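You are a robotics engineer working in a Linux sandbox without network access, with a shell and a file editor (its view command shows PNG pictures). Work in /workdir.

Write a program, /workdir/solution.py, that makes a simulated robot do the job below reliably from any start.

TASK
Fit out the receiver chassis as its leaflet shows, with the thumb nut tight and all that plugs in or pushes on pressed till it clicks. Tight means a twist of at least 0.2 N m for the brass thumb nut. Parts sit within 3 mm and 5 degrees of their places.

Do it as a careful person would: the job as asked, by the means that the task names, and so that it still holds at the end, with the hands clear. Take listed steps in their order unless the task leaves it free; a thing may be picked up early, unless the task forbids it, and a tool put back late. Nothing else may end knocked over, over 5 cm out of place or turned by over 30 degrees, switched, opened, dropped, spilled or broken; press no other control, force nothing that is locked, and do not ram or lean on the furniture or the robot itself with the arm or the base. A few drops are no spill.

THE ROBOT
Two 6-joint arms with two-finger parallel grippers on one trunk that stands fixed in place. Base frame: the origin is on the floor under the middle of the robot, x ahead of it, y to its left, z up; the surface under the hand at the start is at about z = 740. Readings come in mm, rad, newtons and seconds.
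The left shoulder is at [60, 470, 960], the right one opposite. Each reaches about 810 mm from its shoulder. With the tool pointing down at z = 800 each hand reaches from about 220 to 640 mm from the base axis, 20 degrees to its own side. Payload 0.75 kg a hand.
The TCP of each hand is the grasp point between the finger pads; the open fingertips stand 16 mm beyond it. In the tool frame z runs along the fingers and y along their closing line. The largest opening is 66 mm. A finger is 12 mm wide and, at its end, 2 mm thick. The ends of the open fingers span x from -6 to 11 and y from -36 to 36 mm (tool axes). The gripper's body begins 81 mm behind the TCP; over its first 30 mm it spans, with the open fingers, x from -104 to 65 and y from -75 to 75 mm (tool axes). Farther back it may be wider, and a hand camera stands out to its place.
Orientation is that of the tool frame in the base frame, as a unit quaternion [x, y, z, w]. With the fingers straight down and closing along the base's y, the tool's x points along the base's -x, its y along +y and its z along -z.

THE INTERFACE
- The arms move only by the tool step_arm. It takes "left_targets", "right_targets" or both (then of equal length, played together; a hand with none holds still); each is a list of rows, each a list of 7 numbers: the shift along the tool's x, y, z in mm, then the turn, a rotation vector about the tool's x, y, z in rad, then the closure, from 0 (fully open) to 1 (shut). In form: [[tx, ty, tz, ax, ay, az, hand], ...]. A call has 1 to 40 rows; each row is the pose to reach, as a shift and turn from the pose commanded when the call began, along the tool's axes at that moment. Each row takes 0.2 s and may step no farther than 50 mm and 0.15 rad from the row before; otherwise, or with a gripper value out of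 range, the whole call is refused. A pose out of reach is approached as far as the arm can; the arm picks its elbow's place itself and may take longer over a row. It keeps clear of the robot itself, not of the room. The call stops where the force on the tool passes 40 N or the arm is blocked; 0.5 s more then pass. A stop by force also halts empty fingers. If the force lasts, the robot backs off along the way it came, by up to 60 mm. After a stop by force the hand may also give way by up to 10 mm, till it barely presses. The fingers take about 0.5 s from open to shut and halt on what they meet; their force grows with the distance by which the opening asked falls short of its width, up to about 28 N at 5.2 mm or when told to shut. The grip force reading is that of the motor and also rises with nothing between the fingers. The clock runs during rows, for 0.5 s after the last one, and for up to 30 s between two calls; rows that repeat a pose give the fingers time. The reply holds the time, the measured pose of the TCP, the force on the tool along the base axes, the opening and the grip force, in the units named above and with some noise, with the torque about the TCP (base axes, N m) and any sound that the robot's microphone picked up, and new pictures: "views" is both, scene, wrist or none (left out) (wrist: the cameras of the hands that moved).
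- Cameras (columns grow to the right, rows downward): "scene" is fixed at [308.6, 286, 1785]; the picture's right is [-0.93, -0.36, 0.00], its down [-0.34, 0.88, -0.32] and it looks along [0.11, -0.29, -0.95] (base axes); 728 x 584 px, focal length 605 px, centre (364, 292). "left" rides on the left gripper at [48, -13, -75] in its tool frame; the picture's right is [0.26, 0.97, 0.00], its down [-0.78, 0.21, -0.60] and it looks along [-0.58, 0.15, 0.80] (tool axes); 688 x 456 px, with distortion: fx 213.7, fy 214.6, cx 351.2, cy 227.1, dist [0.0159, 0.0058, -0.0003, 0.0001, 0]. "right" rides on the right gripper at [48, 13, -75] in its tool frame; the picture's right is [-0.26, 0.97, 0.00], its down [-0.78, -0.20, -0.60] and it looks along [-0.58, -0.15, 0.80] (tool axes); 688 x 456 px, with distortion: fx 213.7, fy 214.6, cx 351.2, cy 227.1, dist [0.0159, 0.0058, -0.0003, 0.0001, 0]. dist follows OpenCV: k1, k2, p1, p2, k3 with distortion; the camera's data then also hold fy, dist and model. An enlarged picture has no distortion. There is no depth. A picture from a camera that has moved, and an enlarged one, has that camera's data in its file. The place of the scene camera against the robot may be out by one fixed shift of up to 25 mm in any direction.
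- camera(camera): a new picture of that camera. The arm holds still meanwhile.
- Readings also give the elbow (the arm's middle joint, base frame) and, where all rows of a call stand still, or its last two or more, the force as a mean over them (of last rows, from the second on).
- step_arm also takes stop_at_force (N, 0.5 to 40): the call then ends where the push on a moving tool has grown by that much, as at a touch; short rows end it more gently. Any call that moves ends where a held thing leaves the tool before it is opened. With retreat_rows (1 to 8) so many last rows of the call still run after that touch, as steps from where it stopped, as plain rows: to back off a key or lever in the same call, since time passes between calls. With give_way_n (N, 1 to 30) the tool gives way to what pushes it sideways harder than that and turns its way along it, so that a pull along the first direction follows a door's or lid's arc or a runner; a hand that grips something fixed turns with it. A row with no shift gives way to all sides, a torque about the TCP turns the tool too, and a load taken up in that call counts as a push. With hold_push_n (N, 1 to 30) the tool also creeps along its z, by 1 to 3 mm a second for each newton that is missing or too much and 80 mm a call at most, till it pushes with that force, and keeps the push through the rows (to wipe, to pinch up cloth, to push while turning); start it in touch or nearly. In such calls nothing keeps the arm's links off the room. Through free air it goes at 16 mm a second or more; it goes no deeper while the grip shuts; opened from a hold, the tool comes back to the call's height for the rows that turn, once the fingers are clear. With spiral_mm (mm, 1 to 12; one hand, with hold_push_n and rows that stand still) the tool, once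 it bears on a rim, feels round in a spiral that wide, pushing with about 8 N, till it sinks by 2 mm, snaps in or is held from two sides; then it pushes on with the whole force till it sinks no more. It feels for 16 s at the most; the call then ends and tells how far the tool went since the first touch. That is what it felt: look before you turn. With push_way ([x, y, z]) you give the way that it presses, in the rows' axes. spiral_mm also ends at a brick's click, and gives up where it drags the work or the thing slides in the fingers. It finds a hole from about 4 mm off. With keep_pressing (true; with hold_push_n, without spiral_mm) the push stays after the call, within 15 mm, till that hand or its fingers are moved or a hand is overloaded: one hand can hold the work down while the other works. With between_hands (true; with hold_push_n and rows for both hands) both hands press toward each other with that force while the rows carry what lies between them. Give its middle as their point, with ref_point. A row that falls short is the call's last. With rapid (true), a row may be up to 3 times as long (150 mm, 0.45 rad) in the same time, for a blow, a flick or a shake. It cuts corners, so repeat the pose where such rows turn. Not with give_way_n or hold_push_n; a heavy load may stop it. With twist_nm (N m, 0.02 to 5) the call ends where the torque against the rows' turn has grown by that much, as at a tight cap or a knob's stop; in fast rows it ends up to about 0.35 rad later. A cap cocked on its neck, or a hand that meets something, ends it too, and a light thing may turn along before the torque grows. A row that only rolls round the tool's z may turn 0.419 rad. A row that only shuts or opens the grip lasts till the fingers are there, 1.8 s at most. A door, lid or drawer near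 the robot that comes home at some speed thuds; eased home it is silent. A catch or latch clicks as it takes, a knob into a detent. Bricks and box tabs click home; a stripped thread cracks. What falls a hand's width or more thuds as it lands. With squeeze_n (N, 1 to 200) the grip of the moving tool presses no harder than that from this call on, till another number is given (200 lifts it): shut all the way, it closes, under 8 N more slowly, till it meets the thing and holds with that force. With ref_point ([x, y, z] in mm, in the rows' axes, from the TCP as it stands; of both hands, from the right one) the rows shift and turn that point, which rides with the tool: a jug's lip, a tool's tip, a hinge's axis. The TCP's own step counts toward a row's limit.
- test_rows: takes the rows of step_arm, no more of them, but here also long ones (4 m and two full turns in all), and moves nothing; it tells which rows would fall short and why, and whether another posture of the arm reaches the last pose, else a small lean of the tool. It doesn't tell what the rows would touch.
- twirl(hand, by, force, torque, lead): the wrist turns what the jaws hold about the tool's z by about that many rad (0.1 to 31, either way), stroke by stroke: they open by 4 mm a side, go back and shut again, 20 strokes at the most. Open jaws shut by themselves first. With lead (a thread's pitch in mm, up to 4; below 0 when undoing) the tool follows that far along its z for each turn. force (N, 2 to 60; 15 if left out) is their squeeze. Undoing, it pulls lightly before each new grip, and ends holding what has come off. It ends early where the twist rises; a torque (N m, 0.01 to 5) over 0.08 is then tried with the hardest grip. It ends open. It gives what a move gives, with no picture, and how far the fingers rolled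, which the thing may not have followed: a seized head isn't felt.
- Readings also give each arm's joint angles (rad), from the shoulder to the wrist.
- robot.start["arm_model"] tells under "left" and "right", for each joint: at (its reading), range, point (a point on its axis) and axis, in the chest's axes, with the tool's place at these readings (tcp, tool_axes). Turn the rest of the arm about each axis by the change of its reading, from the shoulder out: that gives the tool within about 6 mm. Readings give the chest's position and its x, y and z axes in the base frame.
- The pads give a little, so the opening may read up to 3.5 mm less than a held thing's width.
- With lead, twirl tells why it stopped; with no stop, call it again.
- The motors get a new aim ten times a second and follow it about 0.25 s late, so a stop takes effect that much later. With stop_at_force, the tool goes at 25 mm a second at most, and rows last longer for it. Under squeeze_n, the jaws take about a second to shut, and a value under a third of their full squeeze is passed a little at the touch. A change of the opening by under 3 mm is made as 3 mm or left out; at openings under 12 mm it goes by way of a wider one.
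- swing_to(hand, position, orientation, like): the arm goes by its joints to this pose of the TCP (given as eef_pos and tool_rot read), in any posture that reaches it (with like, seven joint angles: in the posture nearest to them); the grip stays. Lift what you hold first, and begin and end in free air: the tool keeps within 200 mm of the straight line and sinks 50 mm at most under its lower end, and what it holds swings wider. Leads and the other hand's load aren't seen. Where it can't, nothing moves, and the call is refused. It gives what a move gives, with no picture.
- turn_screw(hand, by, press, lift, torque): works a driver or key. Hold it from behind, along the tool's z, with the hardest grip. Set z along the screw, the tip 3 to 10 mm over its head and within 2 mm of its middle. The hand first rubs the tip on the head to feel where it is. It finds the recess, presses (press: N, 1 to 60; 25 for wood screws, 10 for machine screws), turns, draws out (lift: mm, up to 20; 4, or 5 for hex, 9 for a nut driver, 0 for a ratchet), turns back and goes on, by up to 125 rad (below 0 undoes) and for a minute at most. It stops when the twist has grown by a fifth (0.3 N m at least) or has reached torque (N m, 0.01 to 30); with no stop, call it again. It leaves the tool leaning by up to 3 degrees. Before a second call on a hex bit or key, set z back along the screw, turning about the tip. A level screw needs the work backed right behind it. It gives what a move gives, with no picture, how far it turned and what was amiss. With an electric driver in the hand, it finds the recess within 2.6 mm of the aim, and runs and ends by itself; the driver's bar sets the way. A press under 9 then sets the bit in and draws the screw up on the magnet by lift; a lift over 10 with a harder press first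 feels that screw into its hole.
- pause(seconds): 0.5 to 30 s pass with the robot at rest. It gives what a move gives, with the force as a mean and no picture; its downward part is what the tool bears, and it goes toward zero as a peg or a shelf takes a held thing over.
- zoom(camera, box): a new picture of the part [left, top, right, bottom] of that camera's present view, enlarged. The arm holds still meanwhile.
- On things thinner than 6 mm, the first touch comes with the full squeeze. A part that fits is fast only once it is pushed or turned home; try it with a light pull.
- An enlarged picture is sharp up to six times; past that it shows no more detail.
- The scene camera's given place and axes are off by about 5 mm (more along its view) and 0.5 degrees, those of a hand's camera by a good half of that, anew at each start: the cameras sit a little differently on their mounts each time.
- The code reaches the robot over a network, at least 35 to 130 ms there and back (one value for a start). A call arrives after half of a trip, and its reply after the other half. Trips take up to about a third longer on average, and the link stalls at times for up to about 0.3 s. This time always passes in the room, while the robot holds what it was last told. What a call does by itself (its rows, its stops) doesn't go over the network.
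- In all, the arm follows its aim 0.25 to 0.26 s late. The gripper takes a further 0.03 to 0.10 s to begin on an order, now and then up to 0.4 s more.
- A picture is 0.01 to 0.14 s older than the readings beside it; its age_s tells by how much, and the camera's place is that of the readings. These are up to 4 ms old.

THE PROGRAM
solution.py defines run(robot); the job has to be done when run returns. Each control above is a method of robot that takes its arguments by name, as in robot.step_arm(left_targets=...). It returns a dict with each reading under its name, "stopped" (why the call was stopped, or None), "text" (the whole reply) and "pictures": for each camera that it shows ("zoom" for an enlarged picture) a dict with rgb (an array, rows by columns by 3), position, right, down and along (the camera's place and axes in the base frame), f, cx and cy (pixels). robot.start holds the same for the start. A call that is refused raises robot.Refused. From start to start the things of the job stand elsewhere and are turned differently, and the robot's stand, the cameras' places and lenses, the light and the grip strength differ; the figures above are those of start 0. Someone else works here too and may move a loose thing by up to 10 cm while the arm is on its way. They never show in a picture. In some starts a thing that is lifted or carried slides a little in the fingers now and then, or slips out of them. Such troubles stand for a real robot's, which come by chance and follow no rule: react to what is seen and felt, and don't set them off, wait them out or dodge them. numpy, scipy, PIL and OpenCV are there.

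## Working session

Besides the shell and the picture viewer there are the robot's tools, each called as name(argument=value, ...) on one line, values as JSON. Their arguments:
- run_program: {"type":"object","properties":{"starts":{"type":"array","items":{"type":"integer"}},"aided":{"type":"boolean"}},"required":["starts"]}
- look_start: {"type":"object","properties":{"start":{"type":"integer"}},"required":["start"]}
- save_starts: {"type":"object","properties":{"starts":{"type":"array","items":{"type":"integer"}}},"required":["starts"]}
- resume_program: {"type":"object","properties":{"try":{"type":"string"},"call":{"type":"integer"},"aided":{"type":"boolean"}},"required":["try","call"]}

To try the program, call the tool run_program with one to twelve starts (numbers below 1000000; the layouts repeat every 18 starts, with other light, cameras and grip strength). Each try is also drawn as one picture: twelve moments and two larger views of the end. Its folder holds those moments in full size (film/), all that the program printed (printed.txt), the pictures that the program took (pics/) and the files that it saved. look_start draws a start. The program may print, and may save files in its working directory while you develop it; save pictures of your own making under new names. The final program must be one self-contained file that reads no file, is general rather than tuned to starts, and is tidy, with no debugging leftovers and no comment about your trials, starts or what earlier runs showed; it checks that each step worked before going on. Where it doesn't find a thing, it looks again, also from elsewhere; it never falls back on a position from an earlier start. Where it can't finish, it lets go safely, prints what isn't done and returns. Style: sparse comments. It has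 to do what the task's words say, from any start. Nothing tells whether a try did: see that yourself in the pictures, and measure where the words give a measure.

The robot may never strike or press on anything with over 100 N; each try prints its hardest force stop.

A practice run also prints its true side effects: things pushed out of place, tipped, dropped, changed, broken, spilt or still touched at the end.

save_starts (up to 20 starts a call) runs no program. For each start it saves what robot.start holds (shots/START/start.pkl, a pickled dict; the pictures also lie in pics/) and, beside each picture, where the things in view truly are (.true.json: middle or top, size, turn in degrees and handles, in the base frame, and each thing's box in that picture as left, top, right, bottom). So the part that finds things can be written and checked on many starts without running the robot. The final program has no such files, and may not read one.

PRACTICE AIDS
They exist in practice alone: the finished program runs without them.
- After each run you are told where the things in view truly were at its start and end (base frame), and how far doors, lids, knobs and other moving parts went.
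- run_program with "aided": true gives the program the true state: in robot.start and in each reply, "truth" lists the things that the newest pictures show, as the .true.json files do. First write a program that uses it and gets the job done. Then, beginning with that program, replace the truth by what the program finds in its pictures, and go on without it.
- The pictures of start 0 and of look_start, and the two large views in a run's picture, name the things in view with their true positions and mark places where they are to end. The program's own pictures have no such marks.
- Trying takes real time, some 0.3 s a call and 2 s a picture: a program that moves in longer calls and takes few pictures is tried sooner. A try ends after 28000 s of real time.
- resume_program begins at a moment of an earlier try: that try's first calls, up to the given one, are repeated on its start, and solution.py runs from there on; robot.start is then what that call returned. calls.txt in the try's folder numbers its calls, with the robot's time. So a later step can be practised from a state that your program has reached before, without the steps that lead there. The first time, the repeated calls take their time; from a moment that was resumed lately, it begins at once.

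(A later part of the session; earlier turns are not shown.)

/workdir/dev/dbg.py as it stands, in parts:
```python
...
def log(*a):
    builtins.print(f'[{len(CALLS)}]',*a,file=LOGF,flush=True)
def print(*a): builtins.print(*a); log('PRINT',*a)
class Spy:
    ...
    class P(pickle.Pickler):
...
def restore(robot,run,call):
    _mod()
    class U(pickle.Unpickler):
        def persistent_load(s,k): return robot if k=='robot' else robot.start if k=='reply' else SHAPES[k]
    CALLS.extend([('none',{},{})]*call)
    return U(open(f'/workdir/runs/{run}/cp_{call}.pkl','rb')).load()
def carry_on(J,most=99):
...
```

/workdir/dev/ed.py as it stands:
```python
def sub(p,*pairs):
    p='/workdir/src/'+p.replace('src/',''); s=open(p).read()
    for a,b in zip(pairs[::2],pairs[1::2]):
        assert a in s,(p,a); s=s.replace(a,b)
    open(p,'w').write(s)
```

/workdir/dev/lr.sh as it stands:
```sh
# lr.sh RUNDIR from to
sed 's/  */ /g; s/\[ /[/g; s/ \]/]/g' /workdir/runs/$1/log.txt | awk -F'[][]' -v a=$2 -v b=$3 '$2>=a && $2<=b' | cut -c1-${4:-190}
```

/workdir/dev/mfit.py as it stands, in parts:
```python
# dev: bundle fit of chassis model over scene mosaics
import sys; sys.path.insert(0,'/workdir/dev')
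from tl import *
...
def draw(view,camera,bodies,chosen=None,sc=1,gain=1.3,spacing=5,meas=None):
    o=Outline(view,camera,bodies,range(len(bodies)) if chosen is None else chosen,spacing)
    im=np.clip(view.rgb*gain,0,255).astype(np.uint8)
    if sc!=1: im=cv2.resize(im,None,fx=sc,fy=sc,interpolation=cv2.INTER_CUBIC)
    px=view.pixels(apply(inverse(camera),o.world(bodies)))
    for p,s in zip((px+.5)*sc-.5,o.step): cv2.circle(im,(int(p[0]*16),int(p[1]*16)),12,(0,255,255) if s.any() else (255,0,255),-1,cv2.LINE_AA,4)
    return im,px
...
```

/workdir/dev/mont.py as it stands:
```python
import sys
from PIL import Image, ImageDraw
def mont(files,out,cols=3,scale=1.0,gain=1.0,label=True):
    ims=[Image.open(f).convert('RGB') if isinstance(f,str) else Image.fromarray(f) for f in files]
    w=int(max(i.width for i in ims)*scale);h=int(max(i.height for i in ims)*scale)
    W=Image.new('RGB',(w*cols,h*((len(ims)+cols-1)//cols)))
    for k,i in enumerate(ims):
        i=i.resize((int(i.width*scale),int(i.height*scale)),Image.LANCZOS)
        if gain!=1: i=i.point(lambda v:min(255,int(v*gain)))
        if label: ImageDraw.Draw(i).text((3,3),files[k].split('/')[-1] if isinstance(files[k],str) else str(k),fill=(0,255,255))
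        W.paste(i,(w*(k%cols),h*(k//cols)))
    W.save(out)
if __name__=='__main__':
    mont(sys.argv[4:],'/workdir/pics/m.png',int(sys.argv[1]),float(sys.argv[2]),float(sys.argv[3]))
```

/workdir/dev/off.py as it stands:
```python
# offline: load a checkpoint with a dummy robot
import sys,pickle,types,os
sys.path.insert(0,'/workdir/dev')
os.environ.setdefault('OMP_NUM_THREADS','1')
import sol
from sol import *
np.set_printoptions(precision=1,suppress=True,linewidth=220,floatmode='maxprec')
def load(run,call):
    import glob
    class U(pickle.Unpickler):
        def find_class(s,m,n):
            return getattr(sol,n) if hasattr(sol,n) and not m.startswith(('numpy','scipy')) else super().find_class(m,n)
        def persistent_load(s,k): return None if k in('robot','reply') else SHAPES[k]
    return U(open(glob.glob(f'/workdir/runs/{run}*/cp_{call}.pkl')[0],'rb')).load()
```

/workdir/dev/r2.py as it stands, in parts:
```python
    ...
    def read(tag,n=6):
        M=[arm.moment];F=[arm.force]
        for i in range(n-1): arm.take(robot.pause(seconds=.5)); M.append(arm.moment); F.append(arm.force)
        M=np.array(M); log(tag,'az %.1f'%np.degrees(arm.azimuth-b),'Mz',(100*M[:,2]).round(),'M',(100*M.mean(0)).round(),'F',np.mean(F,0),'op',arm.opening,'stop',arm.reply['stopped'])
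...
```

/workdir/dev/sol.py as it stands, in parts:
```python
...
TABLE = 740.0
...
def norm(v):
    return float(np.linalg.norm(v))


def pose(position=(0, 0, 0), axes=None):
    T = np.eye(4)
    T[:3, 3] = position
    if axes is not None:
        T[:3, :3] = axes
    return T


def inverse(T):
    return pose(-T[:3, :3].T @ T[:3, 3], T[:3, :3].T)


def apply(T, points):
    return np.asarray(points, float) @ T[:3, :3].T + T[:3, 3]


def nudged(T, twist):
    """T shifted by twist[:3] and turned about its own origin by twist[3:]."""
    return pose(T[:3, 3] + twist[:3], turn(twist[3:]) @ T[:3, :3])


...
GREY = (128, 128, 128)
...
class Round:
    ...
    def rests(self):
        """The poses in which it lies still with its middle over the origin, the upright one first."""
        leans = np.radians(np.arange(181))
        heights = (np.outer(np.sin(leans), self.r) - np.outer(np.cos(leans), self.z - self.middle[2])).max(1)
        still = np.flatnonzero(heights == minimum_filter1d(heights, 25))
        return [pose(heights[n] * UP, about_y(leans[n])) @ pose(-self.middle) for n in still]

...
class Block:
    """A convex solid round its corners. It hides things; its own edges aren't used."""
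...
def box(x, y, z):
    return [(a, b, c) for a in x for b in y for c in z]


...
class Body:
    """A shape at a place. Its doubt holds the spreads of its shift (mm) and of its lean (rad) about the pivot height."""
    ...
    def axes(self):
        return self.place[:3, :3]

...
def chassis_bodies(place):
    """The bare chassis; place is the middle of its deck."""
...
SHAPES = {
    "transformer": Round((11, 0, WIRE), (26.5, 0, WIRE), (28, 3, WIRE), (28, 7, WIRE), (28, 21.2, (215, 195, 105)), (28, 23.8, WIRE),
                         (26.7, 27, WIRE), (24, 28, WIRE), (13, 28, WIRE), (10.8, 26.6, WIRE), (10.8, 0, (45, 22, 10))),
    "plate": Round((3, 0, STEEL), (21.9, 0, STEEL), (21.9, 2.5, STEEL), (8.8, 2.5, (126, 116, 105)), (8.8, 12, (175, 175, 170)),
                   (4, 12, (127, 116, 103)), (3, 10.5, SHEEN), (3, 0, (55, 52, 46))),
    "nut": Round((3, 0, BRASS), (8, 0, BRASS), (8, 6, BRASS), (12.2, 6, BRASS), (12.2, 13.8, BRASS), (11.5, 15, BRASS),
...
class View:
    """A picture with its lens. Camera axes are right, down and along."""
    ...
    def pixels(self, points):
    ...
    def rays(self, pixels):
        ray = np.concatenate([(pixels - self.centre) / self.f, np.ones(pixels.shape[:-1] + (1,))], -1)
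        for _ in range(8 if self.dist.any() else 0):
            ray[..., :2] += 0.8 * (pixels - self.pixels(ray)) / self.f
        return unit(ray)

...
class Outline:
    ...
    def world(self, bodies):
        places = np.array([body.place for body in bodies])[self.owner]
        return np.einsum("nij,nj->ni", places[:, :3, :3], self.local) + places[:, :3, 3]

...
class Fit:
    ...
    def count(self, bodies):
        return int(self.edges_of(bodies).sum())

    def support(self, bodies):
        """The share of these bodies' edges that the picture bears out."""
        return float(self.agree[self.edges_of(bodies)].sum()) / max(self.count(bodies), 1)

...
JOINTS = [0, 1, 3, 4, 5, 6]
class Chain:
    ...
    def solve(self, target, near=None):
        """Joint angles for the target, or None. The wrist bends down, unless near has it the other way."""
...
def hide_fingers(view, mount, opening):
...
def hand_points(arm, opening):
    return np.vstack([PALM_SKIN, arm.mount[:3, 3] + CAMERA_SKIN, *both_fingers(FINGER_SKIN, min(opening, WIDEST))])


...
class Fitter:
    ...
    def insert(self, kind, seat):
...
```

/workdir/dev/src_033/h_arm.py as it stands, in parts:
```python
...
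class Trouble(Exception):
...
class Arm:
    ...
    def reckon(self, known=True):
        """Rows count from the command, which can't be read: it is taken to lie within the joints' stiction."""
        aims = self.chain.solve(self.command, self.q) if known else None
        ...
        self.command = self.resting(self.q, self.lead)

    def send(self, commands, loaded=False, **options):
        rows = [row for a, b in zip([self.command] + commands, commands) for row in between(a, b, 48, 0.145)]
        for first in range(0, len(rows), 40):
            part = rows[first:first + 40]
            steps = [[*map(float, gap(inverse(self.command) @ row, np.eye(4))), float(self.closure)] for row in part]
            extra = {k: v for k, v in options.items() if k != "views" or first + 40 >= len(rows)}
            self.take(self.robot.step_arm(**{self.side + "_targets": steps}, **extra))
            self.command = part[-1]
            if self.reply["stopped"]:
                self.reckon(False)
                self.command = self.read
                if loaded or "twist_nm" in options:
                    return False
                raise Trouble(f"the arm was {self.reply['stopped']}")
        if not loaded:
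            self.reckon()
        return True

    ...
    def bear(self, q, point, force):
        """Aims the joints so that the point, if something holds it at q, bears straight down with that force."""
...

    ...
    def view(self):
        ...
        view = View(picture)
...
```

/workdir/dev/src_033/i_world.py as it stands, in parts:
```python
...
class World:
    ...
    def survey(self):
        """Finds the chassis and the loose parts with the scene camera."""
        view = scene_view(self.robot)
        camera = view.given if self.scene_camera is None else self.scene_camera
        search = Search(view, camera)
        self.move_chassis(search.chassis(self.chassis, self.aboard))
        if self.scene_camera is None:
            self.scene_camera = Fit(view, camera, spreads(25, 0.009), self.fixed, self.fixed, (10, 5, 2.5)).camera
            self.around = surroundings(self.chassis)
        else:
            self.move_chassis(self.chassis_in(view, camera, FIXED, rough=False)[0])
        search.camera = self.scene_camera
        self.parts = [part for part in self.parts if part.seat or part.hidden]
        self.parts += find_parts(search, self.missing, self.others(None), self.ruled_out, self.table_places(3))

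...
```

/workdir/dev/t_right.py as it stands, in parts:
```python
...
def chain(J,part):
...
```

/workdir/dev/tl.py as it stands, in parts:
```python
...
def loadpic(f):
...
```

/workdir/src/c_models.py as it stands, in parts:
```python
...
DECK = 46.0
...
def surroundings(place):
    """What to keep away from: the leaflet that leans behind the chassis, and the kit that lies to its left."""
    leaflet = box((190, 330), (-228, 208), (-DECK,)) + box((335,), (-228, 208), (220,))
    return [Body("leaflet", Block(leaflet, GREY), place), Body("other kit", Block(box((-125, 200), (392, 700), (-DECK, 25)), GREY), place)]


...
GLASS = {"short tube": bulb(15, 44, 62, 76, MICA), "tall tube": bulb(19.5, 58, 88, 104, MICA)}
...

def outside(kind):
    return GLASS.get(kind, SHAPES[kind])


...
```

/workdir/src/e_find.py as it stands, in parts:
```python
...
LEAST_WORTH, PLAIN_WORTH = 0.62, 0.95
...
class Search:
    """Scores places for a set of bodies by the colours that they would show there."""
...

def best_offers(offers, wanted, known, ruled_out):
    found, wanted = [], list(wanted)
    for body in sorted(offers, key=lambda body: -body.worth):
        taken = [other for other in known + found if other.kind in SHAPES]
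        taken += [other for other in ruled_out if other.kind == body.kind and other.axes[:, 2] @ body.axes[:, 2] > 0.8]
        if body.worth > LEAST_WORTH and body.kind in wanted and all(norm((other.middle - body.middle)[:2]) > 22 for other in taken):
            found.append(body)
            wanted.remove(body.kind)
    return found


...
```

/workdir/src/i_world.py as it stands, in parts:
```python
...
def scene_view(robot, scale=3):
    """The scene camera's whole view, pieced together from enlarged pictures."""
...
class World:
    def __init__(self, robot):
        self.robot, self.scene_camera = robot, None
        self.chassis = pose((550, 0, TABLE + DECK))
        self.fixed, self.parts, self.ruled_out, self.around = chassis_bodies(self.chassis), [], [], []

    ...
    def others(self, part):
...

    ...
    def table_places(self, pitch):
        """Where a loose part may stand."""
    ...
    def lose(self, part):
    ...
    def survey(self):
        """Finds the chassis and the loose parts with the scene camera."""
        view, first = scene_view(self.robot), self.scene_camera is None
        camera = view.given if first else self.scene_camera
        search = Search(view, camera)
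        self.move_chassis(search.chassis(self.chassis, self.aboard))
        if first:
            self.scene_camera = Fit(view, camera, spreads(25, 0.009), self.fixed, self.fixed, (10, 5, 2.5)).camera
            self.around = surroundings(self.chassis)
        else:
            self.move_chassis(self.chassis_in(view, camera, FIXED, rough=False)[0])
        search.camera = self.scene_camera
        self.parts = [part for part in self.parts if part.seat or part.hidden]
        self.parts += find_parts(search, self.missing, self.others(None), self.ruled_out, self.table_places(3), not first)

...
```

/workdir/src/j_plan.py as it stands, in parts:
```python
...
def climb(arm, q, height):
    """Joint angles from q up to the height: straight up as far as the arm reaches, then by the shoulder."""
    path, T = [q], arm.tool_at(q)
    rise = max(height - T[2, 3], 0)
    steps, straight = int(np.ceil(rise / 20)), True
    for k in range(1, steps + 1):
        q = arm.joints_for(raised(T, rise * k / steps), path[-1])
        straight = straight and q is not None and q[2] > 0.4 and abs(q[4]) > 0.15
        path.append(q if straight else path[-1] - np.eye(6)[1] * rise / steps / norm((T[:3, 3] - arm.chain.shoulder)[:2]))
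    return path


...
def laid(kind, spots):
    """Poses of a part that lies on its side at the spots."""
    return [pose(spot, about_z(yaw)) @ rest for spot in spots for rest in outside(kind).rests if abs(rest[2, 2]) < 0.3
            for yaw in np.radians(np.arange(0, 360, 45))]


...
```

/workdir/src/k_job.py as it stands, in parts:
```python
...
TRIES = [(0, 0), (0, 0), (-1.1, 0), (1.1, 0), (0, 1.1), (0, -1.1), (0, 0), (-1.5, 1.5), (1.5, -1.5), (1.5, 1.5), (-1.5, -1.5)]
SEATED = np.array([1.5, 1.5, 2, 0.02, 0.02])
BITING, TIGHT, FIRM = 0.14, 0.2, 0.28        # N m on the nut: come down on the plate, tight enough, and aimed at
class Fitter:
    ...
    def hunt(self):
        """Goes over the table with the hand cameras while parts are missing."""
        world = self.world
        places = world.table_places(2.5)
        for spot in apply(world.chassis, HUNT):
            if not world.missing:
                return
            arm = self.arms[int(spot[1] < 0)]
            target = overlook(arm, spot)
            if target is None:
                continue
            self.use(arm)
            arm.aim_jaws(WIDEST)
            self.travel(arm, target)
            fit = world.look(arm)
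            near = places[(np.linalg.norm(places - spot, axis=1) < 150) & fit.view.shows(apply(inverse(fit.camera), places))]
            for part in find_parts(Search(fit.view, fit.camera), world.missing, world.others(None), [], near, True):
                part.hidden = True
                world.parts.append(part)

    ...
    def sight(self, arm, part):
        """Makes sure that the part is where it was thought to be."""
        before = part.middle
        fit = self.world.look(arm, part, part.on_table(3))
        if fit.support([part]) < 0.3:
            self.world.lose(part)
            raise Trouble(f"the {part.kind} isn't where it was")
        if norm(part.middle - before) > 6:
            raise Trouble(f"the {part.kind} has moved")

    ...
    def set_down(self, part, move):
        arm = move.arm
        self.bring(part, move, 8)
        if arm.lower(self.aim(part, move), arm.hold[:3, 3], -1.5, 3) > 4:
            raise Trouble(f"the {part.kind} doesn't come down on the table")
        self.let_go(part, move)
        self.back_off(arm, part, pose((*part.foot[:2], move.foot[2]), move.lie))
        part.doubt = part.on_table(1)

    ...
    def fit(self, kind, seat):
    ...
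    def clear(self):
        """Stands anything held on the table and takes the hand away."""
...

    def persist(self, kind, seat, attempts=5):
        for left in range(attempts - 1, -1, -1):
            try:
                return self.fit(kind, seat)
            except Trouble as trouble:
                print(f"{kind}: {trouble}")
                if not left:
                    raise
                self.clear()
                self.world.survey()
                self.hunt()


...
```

View /workdir/pics/m.png

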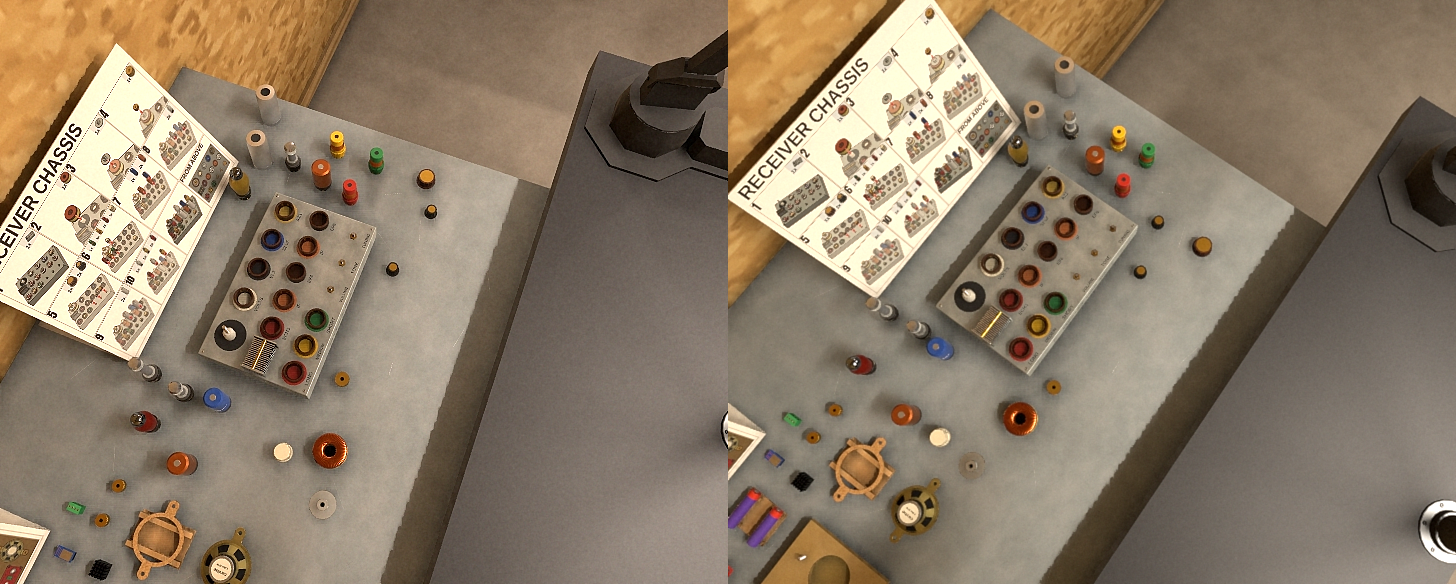

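```bash
cd /workdir; python3 - <<'E'
import sys,glob; sys.path.insert(0,'dev')
from mfit import *
from off import load
for run,cp,pts in (('034_start0',None,[(600,52),(548,225),(490,410),(435,583)]),('033_start40',22,[(1421-728,97),(1328-728,238),(1200-728,428),(1097-728,583)])):
    f=sorted(glob.glob(f'runs/{run}/pics/*_scene.png'))[1]; v=View(loadpic(f))
    cp=cp or int(glob.glob(f'runs/{run}/cp_*')[0].split('_')[-1][:-4]); J=load(run,cp); cam=J.world.scene_camera
    r=v.rays(np.array(pts,float))@cam[:3,:3].T
    for z in (833,): print(run,z,(cam[:3,3]+r*((z-cam[2,3])/r[:,2])[:,None]).round().tolist())
    for a in J.arms: print(a.errors[:12]*np.r_[[1e3]*6,1,1,1,1e3,1e3,1e3])
    if 0:
        pass
C,L=pickle.load(open('runs/034_start0/log.pkl','rb'))
J=load('034_start0',int(glob.glob('runs/034_start0/cp_*')[0].split('_')[-1][:-4])); A=J.arms[0]
for n in (105,106,112,120,156,173,174,180,181,182,193,200,238,240):
    r=C[n-1][2]; T=pose(r['left_eef_pos'],Rotation.from_quat(r['left_tool_rot']).as_matrix()); P=apply(T,hand_points(A,r['left_opening']))
    d=np.hypot(np.maximum(P[:,0]-240,0),np.maximum(P[:,2]-833,0)); i=d.argmin()
    q=np.array(r['left_joint angles'])[JOINTS]
    print(n,'tcp',T[:3,3],'wrist',apply(T,(0,0,-200)),'near',d.min().round(),P[i],hand_points(A,r['left_opening'])[i],q.round(1))
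print(C[180][2]['text'][-600:])
E
```

```text
034_start0 833 [[182.0, -605.0, 833.0], [177.0, -229.0, 833.0], [176.0, 100.0, 833.0], [177.0, 357.0, 833.0]]
[  4.4   5.7  -1.9 -10.8   2.6   5.1   8.5  -7.5   1.5   0.9  -4.9  -1.1]
[-12.2   0.7   1.   43.   -9.2 -25.5   6.6  -9.2   1.5   1.7  -2.1  -1.3]
033_start40 833 [[183.0, -602.0, 833.0], [179.0, -286.0, 833.0], [178.0, 91.0, 833.0], [175.0, 362.0, 833.0]]
[ 11.9   0.6   0.3 -76.9  -4.5  29.9  -1.5  -6.7  -1.2  -0.7   1.5  -1.9]
[  1.4   0.6  -4.6  16.1 -46.7  35.4  -2.4  -2.8  -0.8  -0.7  -1.6   0.4]
105 tcp [302.1 142.8 809.8] wrist [217.   49.1 964.7] near 0.0 [186.1  59.5 818.3] [-104.  -25.  -95.] [ 1.2  0.6  1.7 -0.6  1.3 -0.8]
106 tcp [302.2 142.6 809.8] wrist [217.1  48.9 964.7] near 0.0 [186.2  59.3 818.3] [-104.  -25.  -95.] [ 1.2  0.6  1.7 -0.6  1.3 -0.8]
112 tcp [302.4 141.6 809.9] wrist [216.6  48.5 964.7] near 0.0 [186.3  58.5 818.3] [-104.  -25.  -95.] [ 1.2  0.6  1.7 -0.6  1.3 -0.8]
120 tcp [302.6 141.2 810. ] wrist [217.1  47.6 964.7] near 0.0 [186.7  57.7 818.3] [-104.  -25.  -95.] [ 1.2  0.6  1.7 -0.6  1.3 -0.8]
156 tcp [298.7 144.9 807. ] wrist [212.4  43.9 956.5] near 0.0 [188.5  53.7 808.9] [-104.  -25.  -95.] [ 1.2  0.7  1.7 -0.6  1.3 -0.7]
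173 tcp [292.3 158.2 775. ] wrist [141.6 154.6 906.4] near 0.0 [208.7  81.1 824.7] [ 19. -75. -97.] [ 1.3  0.6  2.2 -1.4  0.8  2.6]
174 tcp [292.3 158.  775. ] wrist [141.3 154.4 906.1] near 0.0 [208.7  80.9 824.5] [ 19. -75. -97.] [ 1.3  0.6  2.2 -1.4  0.8  2.6]
180 tcp [292.4 157.6 774.7] wrist [141.4 154.4 905.8] near 0.0 [208.7  80.6 824.4] [ 19. -75. -97.] [ 1.3  0.6  2.2 -1.4  0.8  2.6]
181 tcp [292.4 156.7 774.8] wrist [141.4 154.2 905.9] near 0.0 [208.6  80.1 824.7] [ 19. -75. -97.] [ 1.3  0.6  2.2 -1.4  0.8  2.6]
182 tcp [292.2 153.4 802.7] wrist [141.4 152.9 934.1] near 0.0 [198.2 131.1 828.9] [ 42.6 -20.8 -88.1] [ 1.3  0.5  2.2 -1.4  0.8  2.5]
193 tcp [300.1 140.8 807.1] wrist [211.7  42.6 957.2] near 0.0 [188.8  51.  809.3] [-104.  -25.  -95.] [ 1.2  0.7  1.6 -0.6  1.3 -0.7]
200 tcp [300.1 140.1 807.4] wrist [211.5  42.3 957.7] near 0.0 [188.6  50.4 809.8] [-104.  -25.  -95.] [ 1.2  0.7  1.6 -0.6  1.3 -0.7]
238 tcp [301.8 149.7 813.1] wrist [212.5  73.8 975.2] near 0.0 [174.7  86.5 830.7] [-104.  -25.  -95.] [ 1.2  0.6  1.8 -0.7  1.1 -0.9]
240 tcp [302.1 149.6 813.2] wrist [212.6  73.2 974.9] near 0.0 [175.   86.3 830.4] [-104.  -25.  -95.] [ 1.2  0.6  1.8 -0.7  1.1 -0.9]
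447, 0.833, 2.616]
left_elbow: [113.0, 267.0, 1182.0]
right_eef_pos: [128.9, -720.0, 1063.1]
right_tool_rot: [0.607, 0.795, -0.007, 0.009]
right_ft_force: [-0.1, -1.1, 0.1]
right_mean force: [-0.16, -0.24, 0.13]
right_moment: [0.01, -0.01, 0.03]
right_opening: 34.6
right_grasp_force: 0.1
right_joint angles: [-1.302, -0.344, 0.0, 1.913, 0.0, 1.552, 0.002]
right_elbow: [47.9, -427.0, 1263.0]
left joints allow a turn about the tool's z of: [0.698, -0.349]
the left wrist leant on something, up to 5 N
chest position: [-0.2, 0.1, 960.1]
chest axes: [[1.0, 0.0, 0.0], [0.0, 1.0, 0.0], [0.0, 0.0, 1.0]]
```

```bash
cd /workdir; python3 - <<'E'
import sys,glob; sys.path.insert(0,'dev')
from off import *
C,L=pickle.load(open('runs/034_start0/log.pkl','rb'))
J=load('034_start0',int(glob.glob('runs/034_start0/cp_*')[0].split('_')[-1][:-4])); A=J.arms[0]
np.set_printoptions(precision=2)
print(A.chain.range)
r=C[37][2]; print(r['left_joint angles'],C[38][2]['left_joint angles'],C[38][2]['t']-r['t']); T=pose(r['left_eef_pos'],Rotation.from_quat(r['left_tool_rot']).as_matrix()); q=np.array(r['left_joint angles'])[JOINTS]
for row in C[38][1]['left_targets']:
    P=T@nudged(np.eye(4),np.array(row[:6])); q=A.chain.solve(P,q); print(q,P[:3,3].round())
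E
sh dev/lr.sh 034_start0 290 400 | grep -v "bear\|settle\|reach" | cut -c1-150 | head -60
```

```text
[[-3.05  3.05]
 [-1.82  1.22]
 [ 0.03  3.11]
 [-3.05  3.05]
 [-1.83  2.2 ]
 [-3.05  3.05]]
[0.225, 0.684, 0.0, 1.714, 0.18, 1.539, 0.148] [0.223, 0.295, 0.0, 1.438, 0.216, 2.187, 0.278] 4.0
[0.22 0.64 1.72 0.18 1.58 0.16] [344. 369. 816.]
[0.22 0.6  1.71 0.18 1.62 0.16] [345. 368. 835.]
[0.22 0.56 1.69 0.18 1.67 0.17] [349. 368. 855.]
[0.22 0.52 1.68 0.18 1.71 0.18] [349. 368. 874.]
[0.22 0.48 1.67 0.18 1.76 0.19] [349. 368. 894.]
[0.22 0.45 1.66 0.19 1.81 0.2 ] [349. 368. 913.]
[0.22 0.42 1.64 0.19 1.86 0.2 ] [349. 368. 932.]
[0.22 0.39 1.61 0.19 1.91 0.21] [349. 369. 951.]
[0.22 0.36 1.58 0.19 1.97 0.22] [348. 369. 970.]
[0.22 0.34 1.55 0.2  2.02 0.23] [348. 370. 989.]
[0.22 0.32 1.51 0.2  2.08 0.25] [ 348.  370. 1008.]
[0.22 0.3  1.47 0.21 2.13 0.26] [ 348.  371. 1027.]
[0.22 0.29 1.43 0.22 2.19 0.27] [ 347.  371. 1046.]
[0.22 0.28 1.38 0.23 2.25 0.29] [ 347.  371. 1065.]
[0.21 0.28 1.4  0.22 2.24 0.28] [ 345.  374. 1062.]
[0.19 0.27 1.4  0.22 2.23 0.28] [ 347.  381. 1062.]
[0.15 0.25 1.42 0.21 2.21 0.27] [ 349.  393. 1062.]
[0.1  0.23 1.43 0.2  2.19 0.26] [ 351.  409. 1062.]
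[0.03 0.21 1.45 0.19 2.16 0.25] [ 352.  428. 1062.]
[-0.04  0.18  1.48  0.18  2.12  0.24] [ 352.  452. 1061.]
[-0.13  0.14  1.51  0.17  2.08  0.22] [ 350.  478. 1061.]
[-0.22  0.1   1.54  0.15  2.04  0.21] [ 345.  507. 1061.]
[-0.32  0.06  1.58  0.14  1.99  0.19] [ 337.  536. 1061.]
[-0.43  0.02  1.61  0.12  1.94  0.17] [ 325.  566. 1062.]
[-0.53 -0.03  1.65  0.1   1.89  0.15] [ 309.  595. 1062.]
[-0.64 -0.07  1.68  0.08  1.84  0.14] [ 291.  621. 1062.]
[-0.74 -0.12  1.72  0.07  1.8   0.12] [ 270.  645. 1063.]
[-0.84 -0.16  1.75  0.05  1.75  0.1 ] [ 248.  665. 1063.]
[-0.93 -0.2   1.79  0.03  1.71  0.09] [ 225.  682. 1064.]
[-1.02 -0.24  1.82  0.02  1.67  0.07] [ 203.  695. 1065.]
[-1.09 -0.27  1.84  0.01  1.63  0.06] [ 182.  705. 1065.]
[-1.16 -0.3   1.86 -0.01  1.6   0.05] [ 165.  712. 1066.]
[-1.21 -0.32  1.88 -0.01  1.58  0.04] [ 150.  717. 1066.]
[-1.25 -0.33  1.89 -0.02  1.56  0.03] [ 139.  719. 1067.]
[-1.27 -0.34  1.9  -0.02  1.55  0.03] [ 133.  721. 1067.]
[-1.28 -0.35  1.9  -0.03  1.55  0.03] [ 131.  721. 1067.]
[-1.28 -0.35  1.9  -0.03  1.55  0.03] [ 131.  721. 1067.]
[-1.28 -0.35  1.9  -0.03  1.55  0.03] [ 131.  721. 1067.]
[291] ===== green coil None right t90 -26 -41 c7 [446.8 -279.4 756.2] [380. -188.9 756.2] axis [0. 1. -0.1] -> [0. 1. -0.1]
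[293] look r ov 0.71 ch 0.72/303 d 0.3 2 | green coil 0.76/123 d [-0.2 -0.6 0.]
[295] look r ov 0.70 ch 0.74/81 d 0.3 3 | green coil 0.69/153 d [0.2 0.5 -0.]
[297] jaws F [1.1 1.4 6.7] op 28.3 tcp [446.8 -261.5 767.7]
[298] look r ov 0.69 ch 0.69/193 d 0.1 2 | held 0.76/131 [0.1 -0.2 0.1] [13. -4.]
[299] look r ov 0.71 ch 0.77/72 d 0.3 2 | held 0.77/131 [0.1 -0.2 0.1] [12. -2.]
[300] look r ov 0.70 ch 0.80/26 d 0.2 1 | held 0.73/130 [0. -0.2 0.] [11. -3.]
[306] lower (-1.5) n 6 [1.4 0.4 -1.] [-1.7 -3.8 18.1]
[307] jaws F [0.5 0.3 0.4] op 40.2 tcp [381.7 -171.3 767.2]
[308] look r ov 0.68 ch 0.68/121 d 0.2 2 | green coil 0.75/129 d [-0.6 0.2 -0.1]
[308] ===== green coil None right t55 -41 -44 c7 [380.8 -188.3 756.1] [360. -180. 740.] axis [0. 1. -0.1] -> [0. 0. 1.]
[309] look r ov 0.69 ch 0.82/23 d 0.7 2 | green coil 0.75/114 d [-0.1 0.2 -0.]
[310] look r ov 0.71 ch 0.00/0 d 0.4 1 | green coil 0.71/158 d [0.1 0.1 -0.1]
[312] jaws F [-3.9 -8.1 2.3] op 22.4 tcp [382.7 -137.3 758.8]
[313] look r ov 0.69 ch 0.98/12 d 0.2 1 | held 0.85/124 [0.1 -0. 0.1] [2. -1.]
[314] look r ov 0.72 ch 0.70/151 d 0.5 1 | held 0.71/123 [0.2 -0.2 -0.] [4. -1.]
[315] look r ov 0.67 ch 0.59/87 d 0.3 1 | held 0.72/124 [0.3 -0.2 -0.] [4. 1.]
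[321] lower (-1.5) n 6 [3.4 2.6 -0.2] [-1.4 -3.5 15.5]
[322] jaws F [0.1 -1.3 0.5] op 35.3 tcp [354.8 -177.7 790.]
[323] look r ov 0.71 ch 0.69/151 d 0.2 1 | green coil 0.71/153 d [-1.7 -0.5 -0.]
[323] ===== green coil short right t35 +40 +0 c1 [361.7 -177.9 740.] [486.5 52. 788.] 
[325] look r ov 0.68 ch 0.66/46 d 0.4 3 | green coil 0.72/121 d [-0.4 -0.6 -0.]
[326] look r ov 0.70 ch 0.53/17 d 0.5 1 | green coil 0.71/150 d [0.3 0.5 -0.]
[328] jaws F [-0.4 -2.4 4.6] op 22.4 tcp [360.2 -180.3 790.6]
[329] look r ov 0.63 ch 0.48/22 d 0.3 2 | held 0.74/119 [0.2 -0.1 0.] [2. 2.]
[330] look r ov 0.67 ch 0.69/606 d 0.4 2 | held 0.64/119 [-0.2 0. 0.] [7. 0.]
[331] look r ov 0.67 ch 0.67/583 d 0.3 1 | held 0.62/119 [-0.3 0. 0.1] [7. 1.]
[342] lower (7.0) n 4 [0.3 0.1 7.3] [0.7 0.8 1.3]
[344] lower (2.3) n 2 [-0.6 -0.7 2.4] [0.8 0.9 1.8]
[349] * heard: snap
[351] jaws F [0.4 0.7 -0.1] op 35.3 tcp [484.3 49.5 837.4]
[352] look r ov 0.67 ch 0.68/781 d 0.1 1 | green coil 0.59/124 d [-0.4 -0.2 0.5]
[352] DONE green coil short 61
[352] ===== red tube ECH3 left t30 +40 +0 c1 [339.9 156.4 740.] [550.5 92. 788.] 
[356] look l ov 0.72 ch 0.76/134 d 0.4 4 | red tube 0.72/94 d [0.3 0.2 0.]
[358] look l ov 0.72 ch 0.76/120 d 0.2 2 | red tube 0.73/123 d [-0.1 -0. -0.]
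[360] jaws F [-0.3 1. 4.] op 22.4 tcp [338.1 156.3 823.4]
[361] look l ov 0.72 ch 0.75/111 d 0.3 2 | held 0.80/100 [-0.1 0. -0.4] [5. -15.]
[362] look l ov 0.72 ch 0.71/598 d 0.7 5 | held 0.74/100 [-0.4 0. -0.3] [4. -15.]
[363] look l ov 0.69 ch 0.68/549 d 0.2 1 | held 0.65/100 [-0.3 -0. -0.1] [3. -8.]
[370] lower (7.0) n 4 [0.4 0.1 4.6] [-0.6 -0.3 1.]
[371] lower (2.3) n 1 [0.3 -0. 2.7] [0.5 -0.6 1.]
[375] * heard: snap
[377] jaws F [0.4 -0.2 0.1] op 34.3 tcp [548.7 93.3 872.2]
[378] look l ov 0.72 ch 0.71/649 d 0.3 2 | red tube 0.72/88 d [-1.4 0.4 1.3]
[378] DONE red tube ECH3 26
[381] END t [921.1] cpu 504
```

```bash
cd /workdir; python3 - <<'E'
import re,glob,collections,numpy as np
S=collections.defaultdict(list)
for f in glob.glob('runs/03[123]_*/log.txt'):
    on=False
    for l in open(f):
        if '=====' in l: on=True
        if 'jaws' in l or 'PRINT' in l or 'DONE' in l: on=False
        m=re.search(r'look . ov ([\d.]+).*\| ([a-z ]+) ([\d.]+)/(\d+) d',l)
        if on and m: S[m[2]].append((float(m[3]),f[5:16],l[:5]))
for k,v in S.items():
    v.sort(); print(k,len(v),'median',v[len(v)//2][0],[(a,b[-2:]+c) if a<.45 else a for a,b,c in v[:7]])
E
sh dev/lr.sh 033_start40 76 112 | cut -c1-170
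```

```text
transformer 53 median 0.7 [(0.04, '49[26] '), 0.53, 0.57, 0.59, 0.61, 0.61, 0.63]
plate 56 median 0.58 [(0.39, '19[51] '), (0.44, '44[46] '), 0.46, 0.5, 0.5, 0.51, 0.51]
nut 57 median 0.61 [(0.0, '40[92] '), (0.29, '40[78] '), (0.31, '21[71] '), (0.31, '40[107]'), (0.32, '34[73] '), (0.33, '22[62] '), (0.34, '21[72] ')]
black knob 102 median 0.92 [(0.0, '31[408]'), (0.06, '48[299]'), 0.73, 0.81, 0.81, 0.85, 0.85]
brown knob 51 median 0.91 [(0.0, '24[345]'), 0.81, 0.82, 0.82, 0.83, 0.85, 0.86]
voltage plug 50 median 0.74 [0.49, 0.5, 0.56, 0.58, 0.59, 0.6, 0.61]
green coil 48 median 0.71 [0.55, 0.63, 0.63, 0.64, 0.64, 0.64, 0.65]
yellow coil 51 median 0.52 [(0.03, '35[438]'), (0.41, '24[467]'), (0.41, '38[470]'), (0.43, '39[408]'), (0.43, '50[464]'), (0.44, '20[386]'), 0.45]
red coil 76 median 0.69 [(0.0, '36[543]'), (0.05, '37[452]'), 0.55, 0.59, 0.59, 0.61, 0.61]
capacitor 56 median 0.67 [0.54, 0.54, 0.54, 0.56, 0.56, 0.56, 0.56]
copper can 98 median 0.78 [0.65, 0.65, 0.66, 0.67, 0.67, 0.68, 0.68]
short tube 98 median 0.79 [0.57, 0.59, 0.61, 0.67, 0.67, 0.69, 0.69]
screen 96 median 0.67 [(0.43, '19[771]'), 0.48, 0.48, 0.52, 0.53, 0.53, 0.53]
tall tube 50 median 0.78 [0.56, 0.58, 0.62, 0.63, 0.64, 0.64, 0.64]
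yellow tube 52 median 0.64 [(0.39, '25[934]'), (0.4, '43[663]'), 0.45, 0.52, 0.53, 0.54, 0.54]
red tube 49 median 0.75 [(0.09, '35[912]'), 0.58, 0.63, 0.64, 0.66, 0.66, 0.66]
[76] look l ov 0.70 ch 0.70/566 d 0.5 3 | plate 0.66/62 d [-0.2 0.3 1.2]
[76] DONE plate post 27
[76] ===== nut post left t30 +40 +0 c11 [403.3 173.7 740.] [607. 137.3 827.]
[77] look l ov 0.72 ch 0.73/106 d 0.5 3 | nut 0.50/49 d [-0.4 -0. 0.]
[77] settle 0 [-0.8 -0.8 -0.5]
[78] look l ov 0.67 ch 0.83/60 d 0.1 2 | nut 0.29/55 d [-0.2 0.2 -0.]
[78] PRINT nut: the nut isn't where it was
[90] SURVEY [547.5 27.] 0.008 missing [] weak [('nut', np.float32(0.65), [591.0, -272.0])]
[90] ===== nut None right t10 -70 +0 c27 [591.1 -272.3 740.] [360. 40. 740.]
[92] look r ov 0.60 ch 0.00/0 d 0.7 3 | nut 0.00/0 d [0. 0. 0.]
[92] PRINT nut: the nut isn't where it was
[104] SURVEY [547.5 27.] 0.009 missing ['nut'] weak []
[105] look l ov 0.70 ch 0.67/462 d 0.2 2
[105] HUNT 1 missing [] [('nut', np.float32(0.99), [403.0, 173.0])]
[105] ===== nut post left t30 +40 +0 c11 [403.3 173.3 740.] [607.1 137.3 827.]
[106] look l ov 0.73 ch 0.73/103 d 0.2 3 | nut 0.49/49 d [-0.7 0.5 0.]
[106] settle 0 [-0.9 -0.8 -2.6]
[107] look l ov 0.68 ch 0.85/60 d 0.1 1 | nut 0.31/56 d [0.1 -0. 0.]
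[108] settle 1 [0.2 -1. 1.]
[109] jaws F [-2.6 2.9 2.] op 23.7 tcp [402.2 172.9 763.8]
[110] look l ov 0.75 ch 0.74/109 d 0.2 1 | held 0.40/33 [0.2 -0.1 -0.] [-1. -88.] REHOLD
[111] look l ov 0.76 ch 0.74/314 d 0.5 1 | held 0.68/32 [-0.2 0.1 -0.] [2. -7.]
[112] look l ov 0.76 ch 0.73/318 d 0.4 1 | held 0.74/32 [-0.1 0.1 -0.1] [0. 11.]
```

```bash
cd /workdir; cat src/*.py > dev/sol.py; cat > dev/vn.py <<'E'
# vn.py size scale run:call ... : crop round the watched/held part, raw and with overlay
import sys; sys.path.insert(0,'/workdir/dev')
from mfit import *
from mont import mont
import glob
h=int(sys.argv[1]); sc=float(sys.argv[2]); A=[];Bs=[]
for a in sys.argv[3:]:
    r,c=a.split(':'); run=glob.glob('/workdir/runs/'+r.replace('_','_start'))[0]
    C,L=pickle.load(open(run+'/log.pkl','rb')); e=[l for l in L if l['call']<=int(c)][-1]; v=View(loadpic(run+'/'+e['pic'])); hide_fingers(v,e['mount'],e['opening'])
    B=[Body(k,SHAPES[k],p) for k,p in e['bodies']]; b=B[e['watch'] if e['watch'] is not None else e['held']]; B=chassis_bodies(e['chassis'])+B
    x,y=np.clip(v.pixels(apply(inverse(e['camera']),b.middle)),h,v.size-h).astype(int)
    im=draw(v,e['camera'],B,[B.index(b)],sc=sc,gain=1.3)[0]; raw=cv2.resize(np.clip(loadpic(run+'/'+e['pic'])['rgb']*1.3,0,255).astype(np.uint8),None,fx=sc,fy=sc,interpolation=cv2.INTER_CUBIC)
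    s=np.s_[int((y-h)*sc):int((y+h)*sc),int((x-h)*sc):int((x+h)*sc)]; r=raw[s].copy(); cv2.putText(r,a,(4,18),0,.55,(0,255,0),2); A.append(r); Bs.append(im[s].copy())
mont(A+Bs,'/workdir/pics/m.png',len(A),1,1,False)
E
python3 dev/vn.py 42 3.3 033_40:77 033_40:78 032_21:71 032_34:73 033_45:80
```

```text
(no output)
```

View /workdir/pics/m.png

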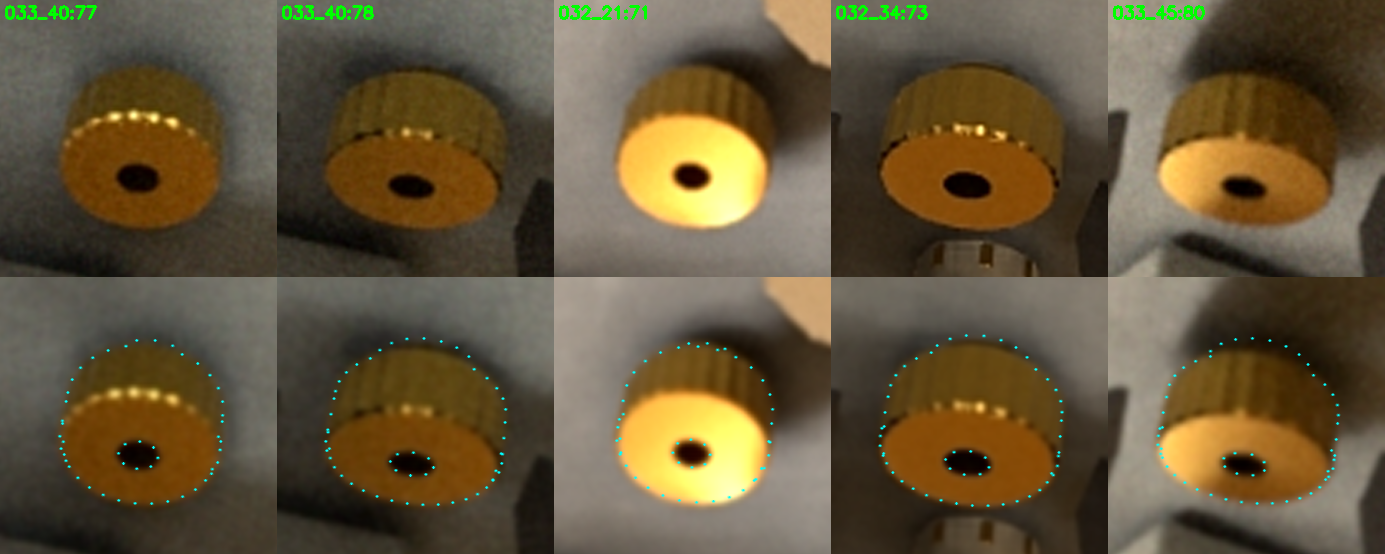

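```bash
cd /workdir; python3 - <<'E'
import sys; sys.path.insert(0,'dev')
from ed import sub
sub('c_models.py','''    """What to keep away from: the leaflet that leans behind the chassis, and the kit that lies to its left."""
    leaflet = box((190, 330), (-228, 208), (-DECK,)) + box((335,), (-228, 208), (220,))
    return [Body("leaflet", Block(leaflet, GREY), place), Body("other kit", Block(box((-125, 200), (392, 700), (-DECK, 25)), GREY), place)]
''','''    """What to keep away from: the leaflet that leans behind the chassis, the kit that lies to its left, and the robot's trunk."""
    leaflet = box((190, 330), (-228, 208), (-DECK,)) + box((335,), (-228, 208), (220,))
    return [Body("leaflet", Block(leaflet, GREY), place),
            Body("other kit", Block(box((-125, 200), (392, 700), (-DECK, 25)), GREY), place),
            Body("trunk", Block(box((-200, 200), (-620, 620), (TABLE, 890)), GREY), pose())]
''')
s=open('src/e_find.py').read()
a=s.index('def best_offers(')
s=s[:a]+'''def same(body, other, within):
    return body.kind == other.kind and body.axes[:, 2] @ other.axes[:, 2] > 0.8 and norm(body.middle - other.middle) < within


def find_parts(search, places, wanted, known, before=(), ruled_out=(), fallen=False):
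    """The wanted kinds of part among the places, as bodies; known are the bodies already accounted for.

    A part is likelier to be as it was before. With fallen, those that don't plainly stand are sought in other poses too.
    """
    def rank(body):
        return body.worth + 0.3 * any(same(body, other, 8) for other in before)

    def best(least):
        found = []
        for body in sorted((body for body in offers if rank(body) > least), key=rank, reverse=True):
            free = all(norm((other.middle - body.middle)[:2]) > 22 for other in known + found if other.kind in SHAPES)
            needed = sum(other.kind == body.kind for other in found) < wanted.count(body.kind)
            if free and needed and not any(same(body, other, 15) for other in ruled_out):
                found.append(body)
        return found

    kinds = sorted(set(wanted))
    offers = [body for kind in kinds for body in search.offers(kind, np.eye(4), places, 4 + 2 * wanted.count(kind), known)]
    plain = [body.kind for body in best(PLAIN_WORTH)]
    for kind in kinds:
        if fallen and plain.count(kind) < wanted.count(kind):
            offers += [body for rest in fallen_rests(kind) for body in search.offers(kind, rest, places, 6, known)]
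    search.all = offers
    return best(LEAST_WORTH)


'''
open('src/e_find.py','w').write(s)
sub('c_models.py','''def outside(kind):
    return GLASS.get(kind, SHAPES[kind])
''','''def fallen_rests(kind):
    """The poses in which a part can lie and has to be stood up. The transformer is the same either way up."""
    return GLASS.get(kind, SHAPES[kind]).rests[1:2 if kind == "transformer" else None]
''')
sub('j_plan.py','for rest in outside(kind).rests if','for rest in fallen_rests(kind) if',
'straight and q is not None and q[2] > 0.4 and abs(q[4]) > 0.15','straight and q is not None and q[2] > 0.4 and 0.15 < abs(q[4]) < 2.05')
sub('i_world.py','''        self.robot, self.scene_camera = robot, None
''','''        self.robot, self.scene_camera, self.upset = robot, None, False
''','''        view, first = scene_view(self.robot), self.scene_camera is None
        camera = view.given if first else self.scene_camera
''','''        view, before = scene_view(self.robot), self.loose
        camera = view.given if self.scene_camera is None else self.scene_camera
''','''        if first:
''','''        if self.scene_camera is None:
''','find_parts(search, self.missing, self.others(None), self.ruled_out, self.table_places(3), not first)','find_parts(search, self.table_places(3), self.missing, self.others(None), before, self.ruled_out, self.upset)')
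sub('k_job.py','find_parts(Search(fit.view, fit.camera), world.missing, world.others(None), [], near, True)','find_parts(Search(fit.view, fit.camera), near, world.missing, world.others(None), fallen=world.upset)',
'''        if fit.support([part]) < 0.3:
            self.world.lose(part)
            raise Trouble(f"the {part.kind} isn't where it was")''','''        if fit.support([part]) < 0.2:
            self.world.lose(part)
            raise Trouble(f"the {part.kind} isn't where it was")''',
'''arm.hold[:3, 3], -1.5, 3) > 4:
            raise Trouble(f"the {part.kind} doesn't come down on the table")
''','''arm.hold[:3, 3], 0, 3) > 4:
            raise Trouble(f"the {part.kind} doesn't come down on the table")
        arm.bear(arm.q, arm.hold[:3, 3], 0)
''',
'''    def persist(self, kind, seat, attempts=5):
        for left in range(attempts - 1, -1, -1):
            try:
                return self.fit(kind, seat)
            except Trouble as trouble:
                print(f"{kind}: {trouble}")
                if not left:
                    raise
                self.clear()
                self.world.survey()
                self.hunt()
''','''    def persist(self, kind, seat):
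        for attempt in range(ATTEMPTS):
            try:
                if attempt:
                    self.clear()
                    self.world.survey()
                    self.hunt()
                return self.fit(kind, seat)
            except Trouble as trouble:
                print(f"{kind}: {trouble}")
                self.world.upset = True
        raise Trouble(f"the {kind} can't be fitted")
''','''SEATED = np''','''ATTEMPTS = 7
SEATED = np''')
sub('h_arm.py','''            self.command = part[-1]
            if self.reply["stopped"]:''','''            self.command = part[-1]
            if re.search("out of reach|leant on", self.reply["text"]) and not loaded:
                self.reckon(False)
                raise Trouble("the arm can't get there")
            if self.reply["stopped"]:''')
E
grep -h "leant\|reach" runs/0[23]*/log.txt | cut -c1-150 | sed 's/^\[[0-9]*\]//; s/[0-9]\+/N/g' | sort | uniq -c | sort -rn | head; grep -n "restore\|upset" dev/dbg.py | head -3
```

```text
     54    * left hand out of reach, approached as far as the arm can: row N (row N: the arm would meet the robot's body; short by N.N mm and N.N rad)
      2    * the left wrist leant on something, up to N N
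      2    * left hand out of reach, approached as far as the arm can: row N (row N: the arm would meet the robot's body; short by N.N mm and N.N rad
      1    * left hand out of reach, approached as far as the arm can: row N (row N: the arm would meet the robot's body; short by N.N mm and N.N rad)|th
      1    * left hand out of reach, approached as far as the arm can: row N (row N: joint N at its end (N is at the shoulder); short by N.N mm and N.N
97:def restore(robot,run,call):
```

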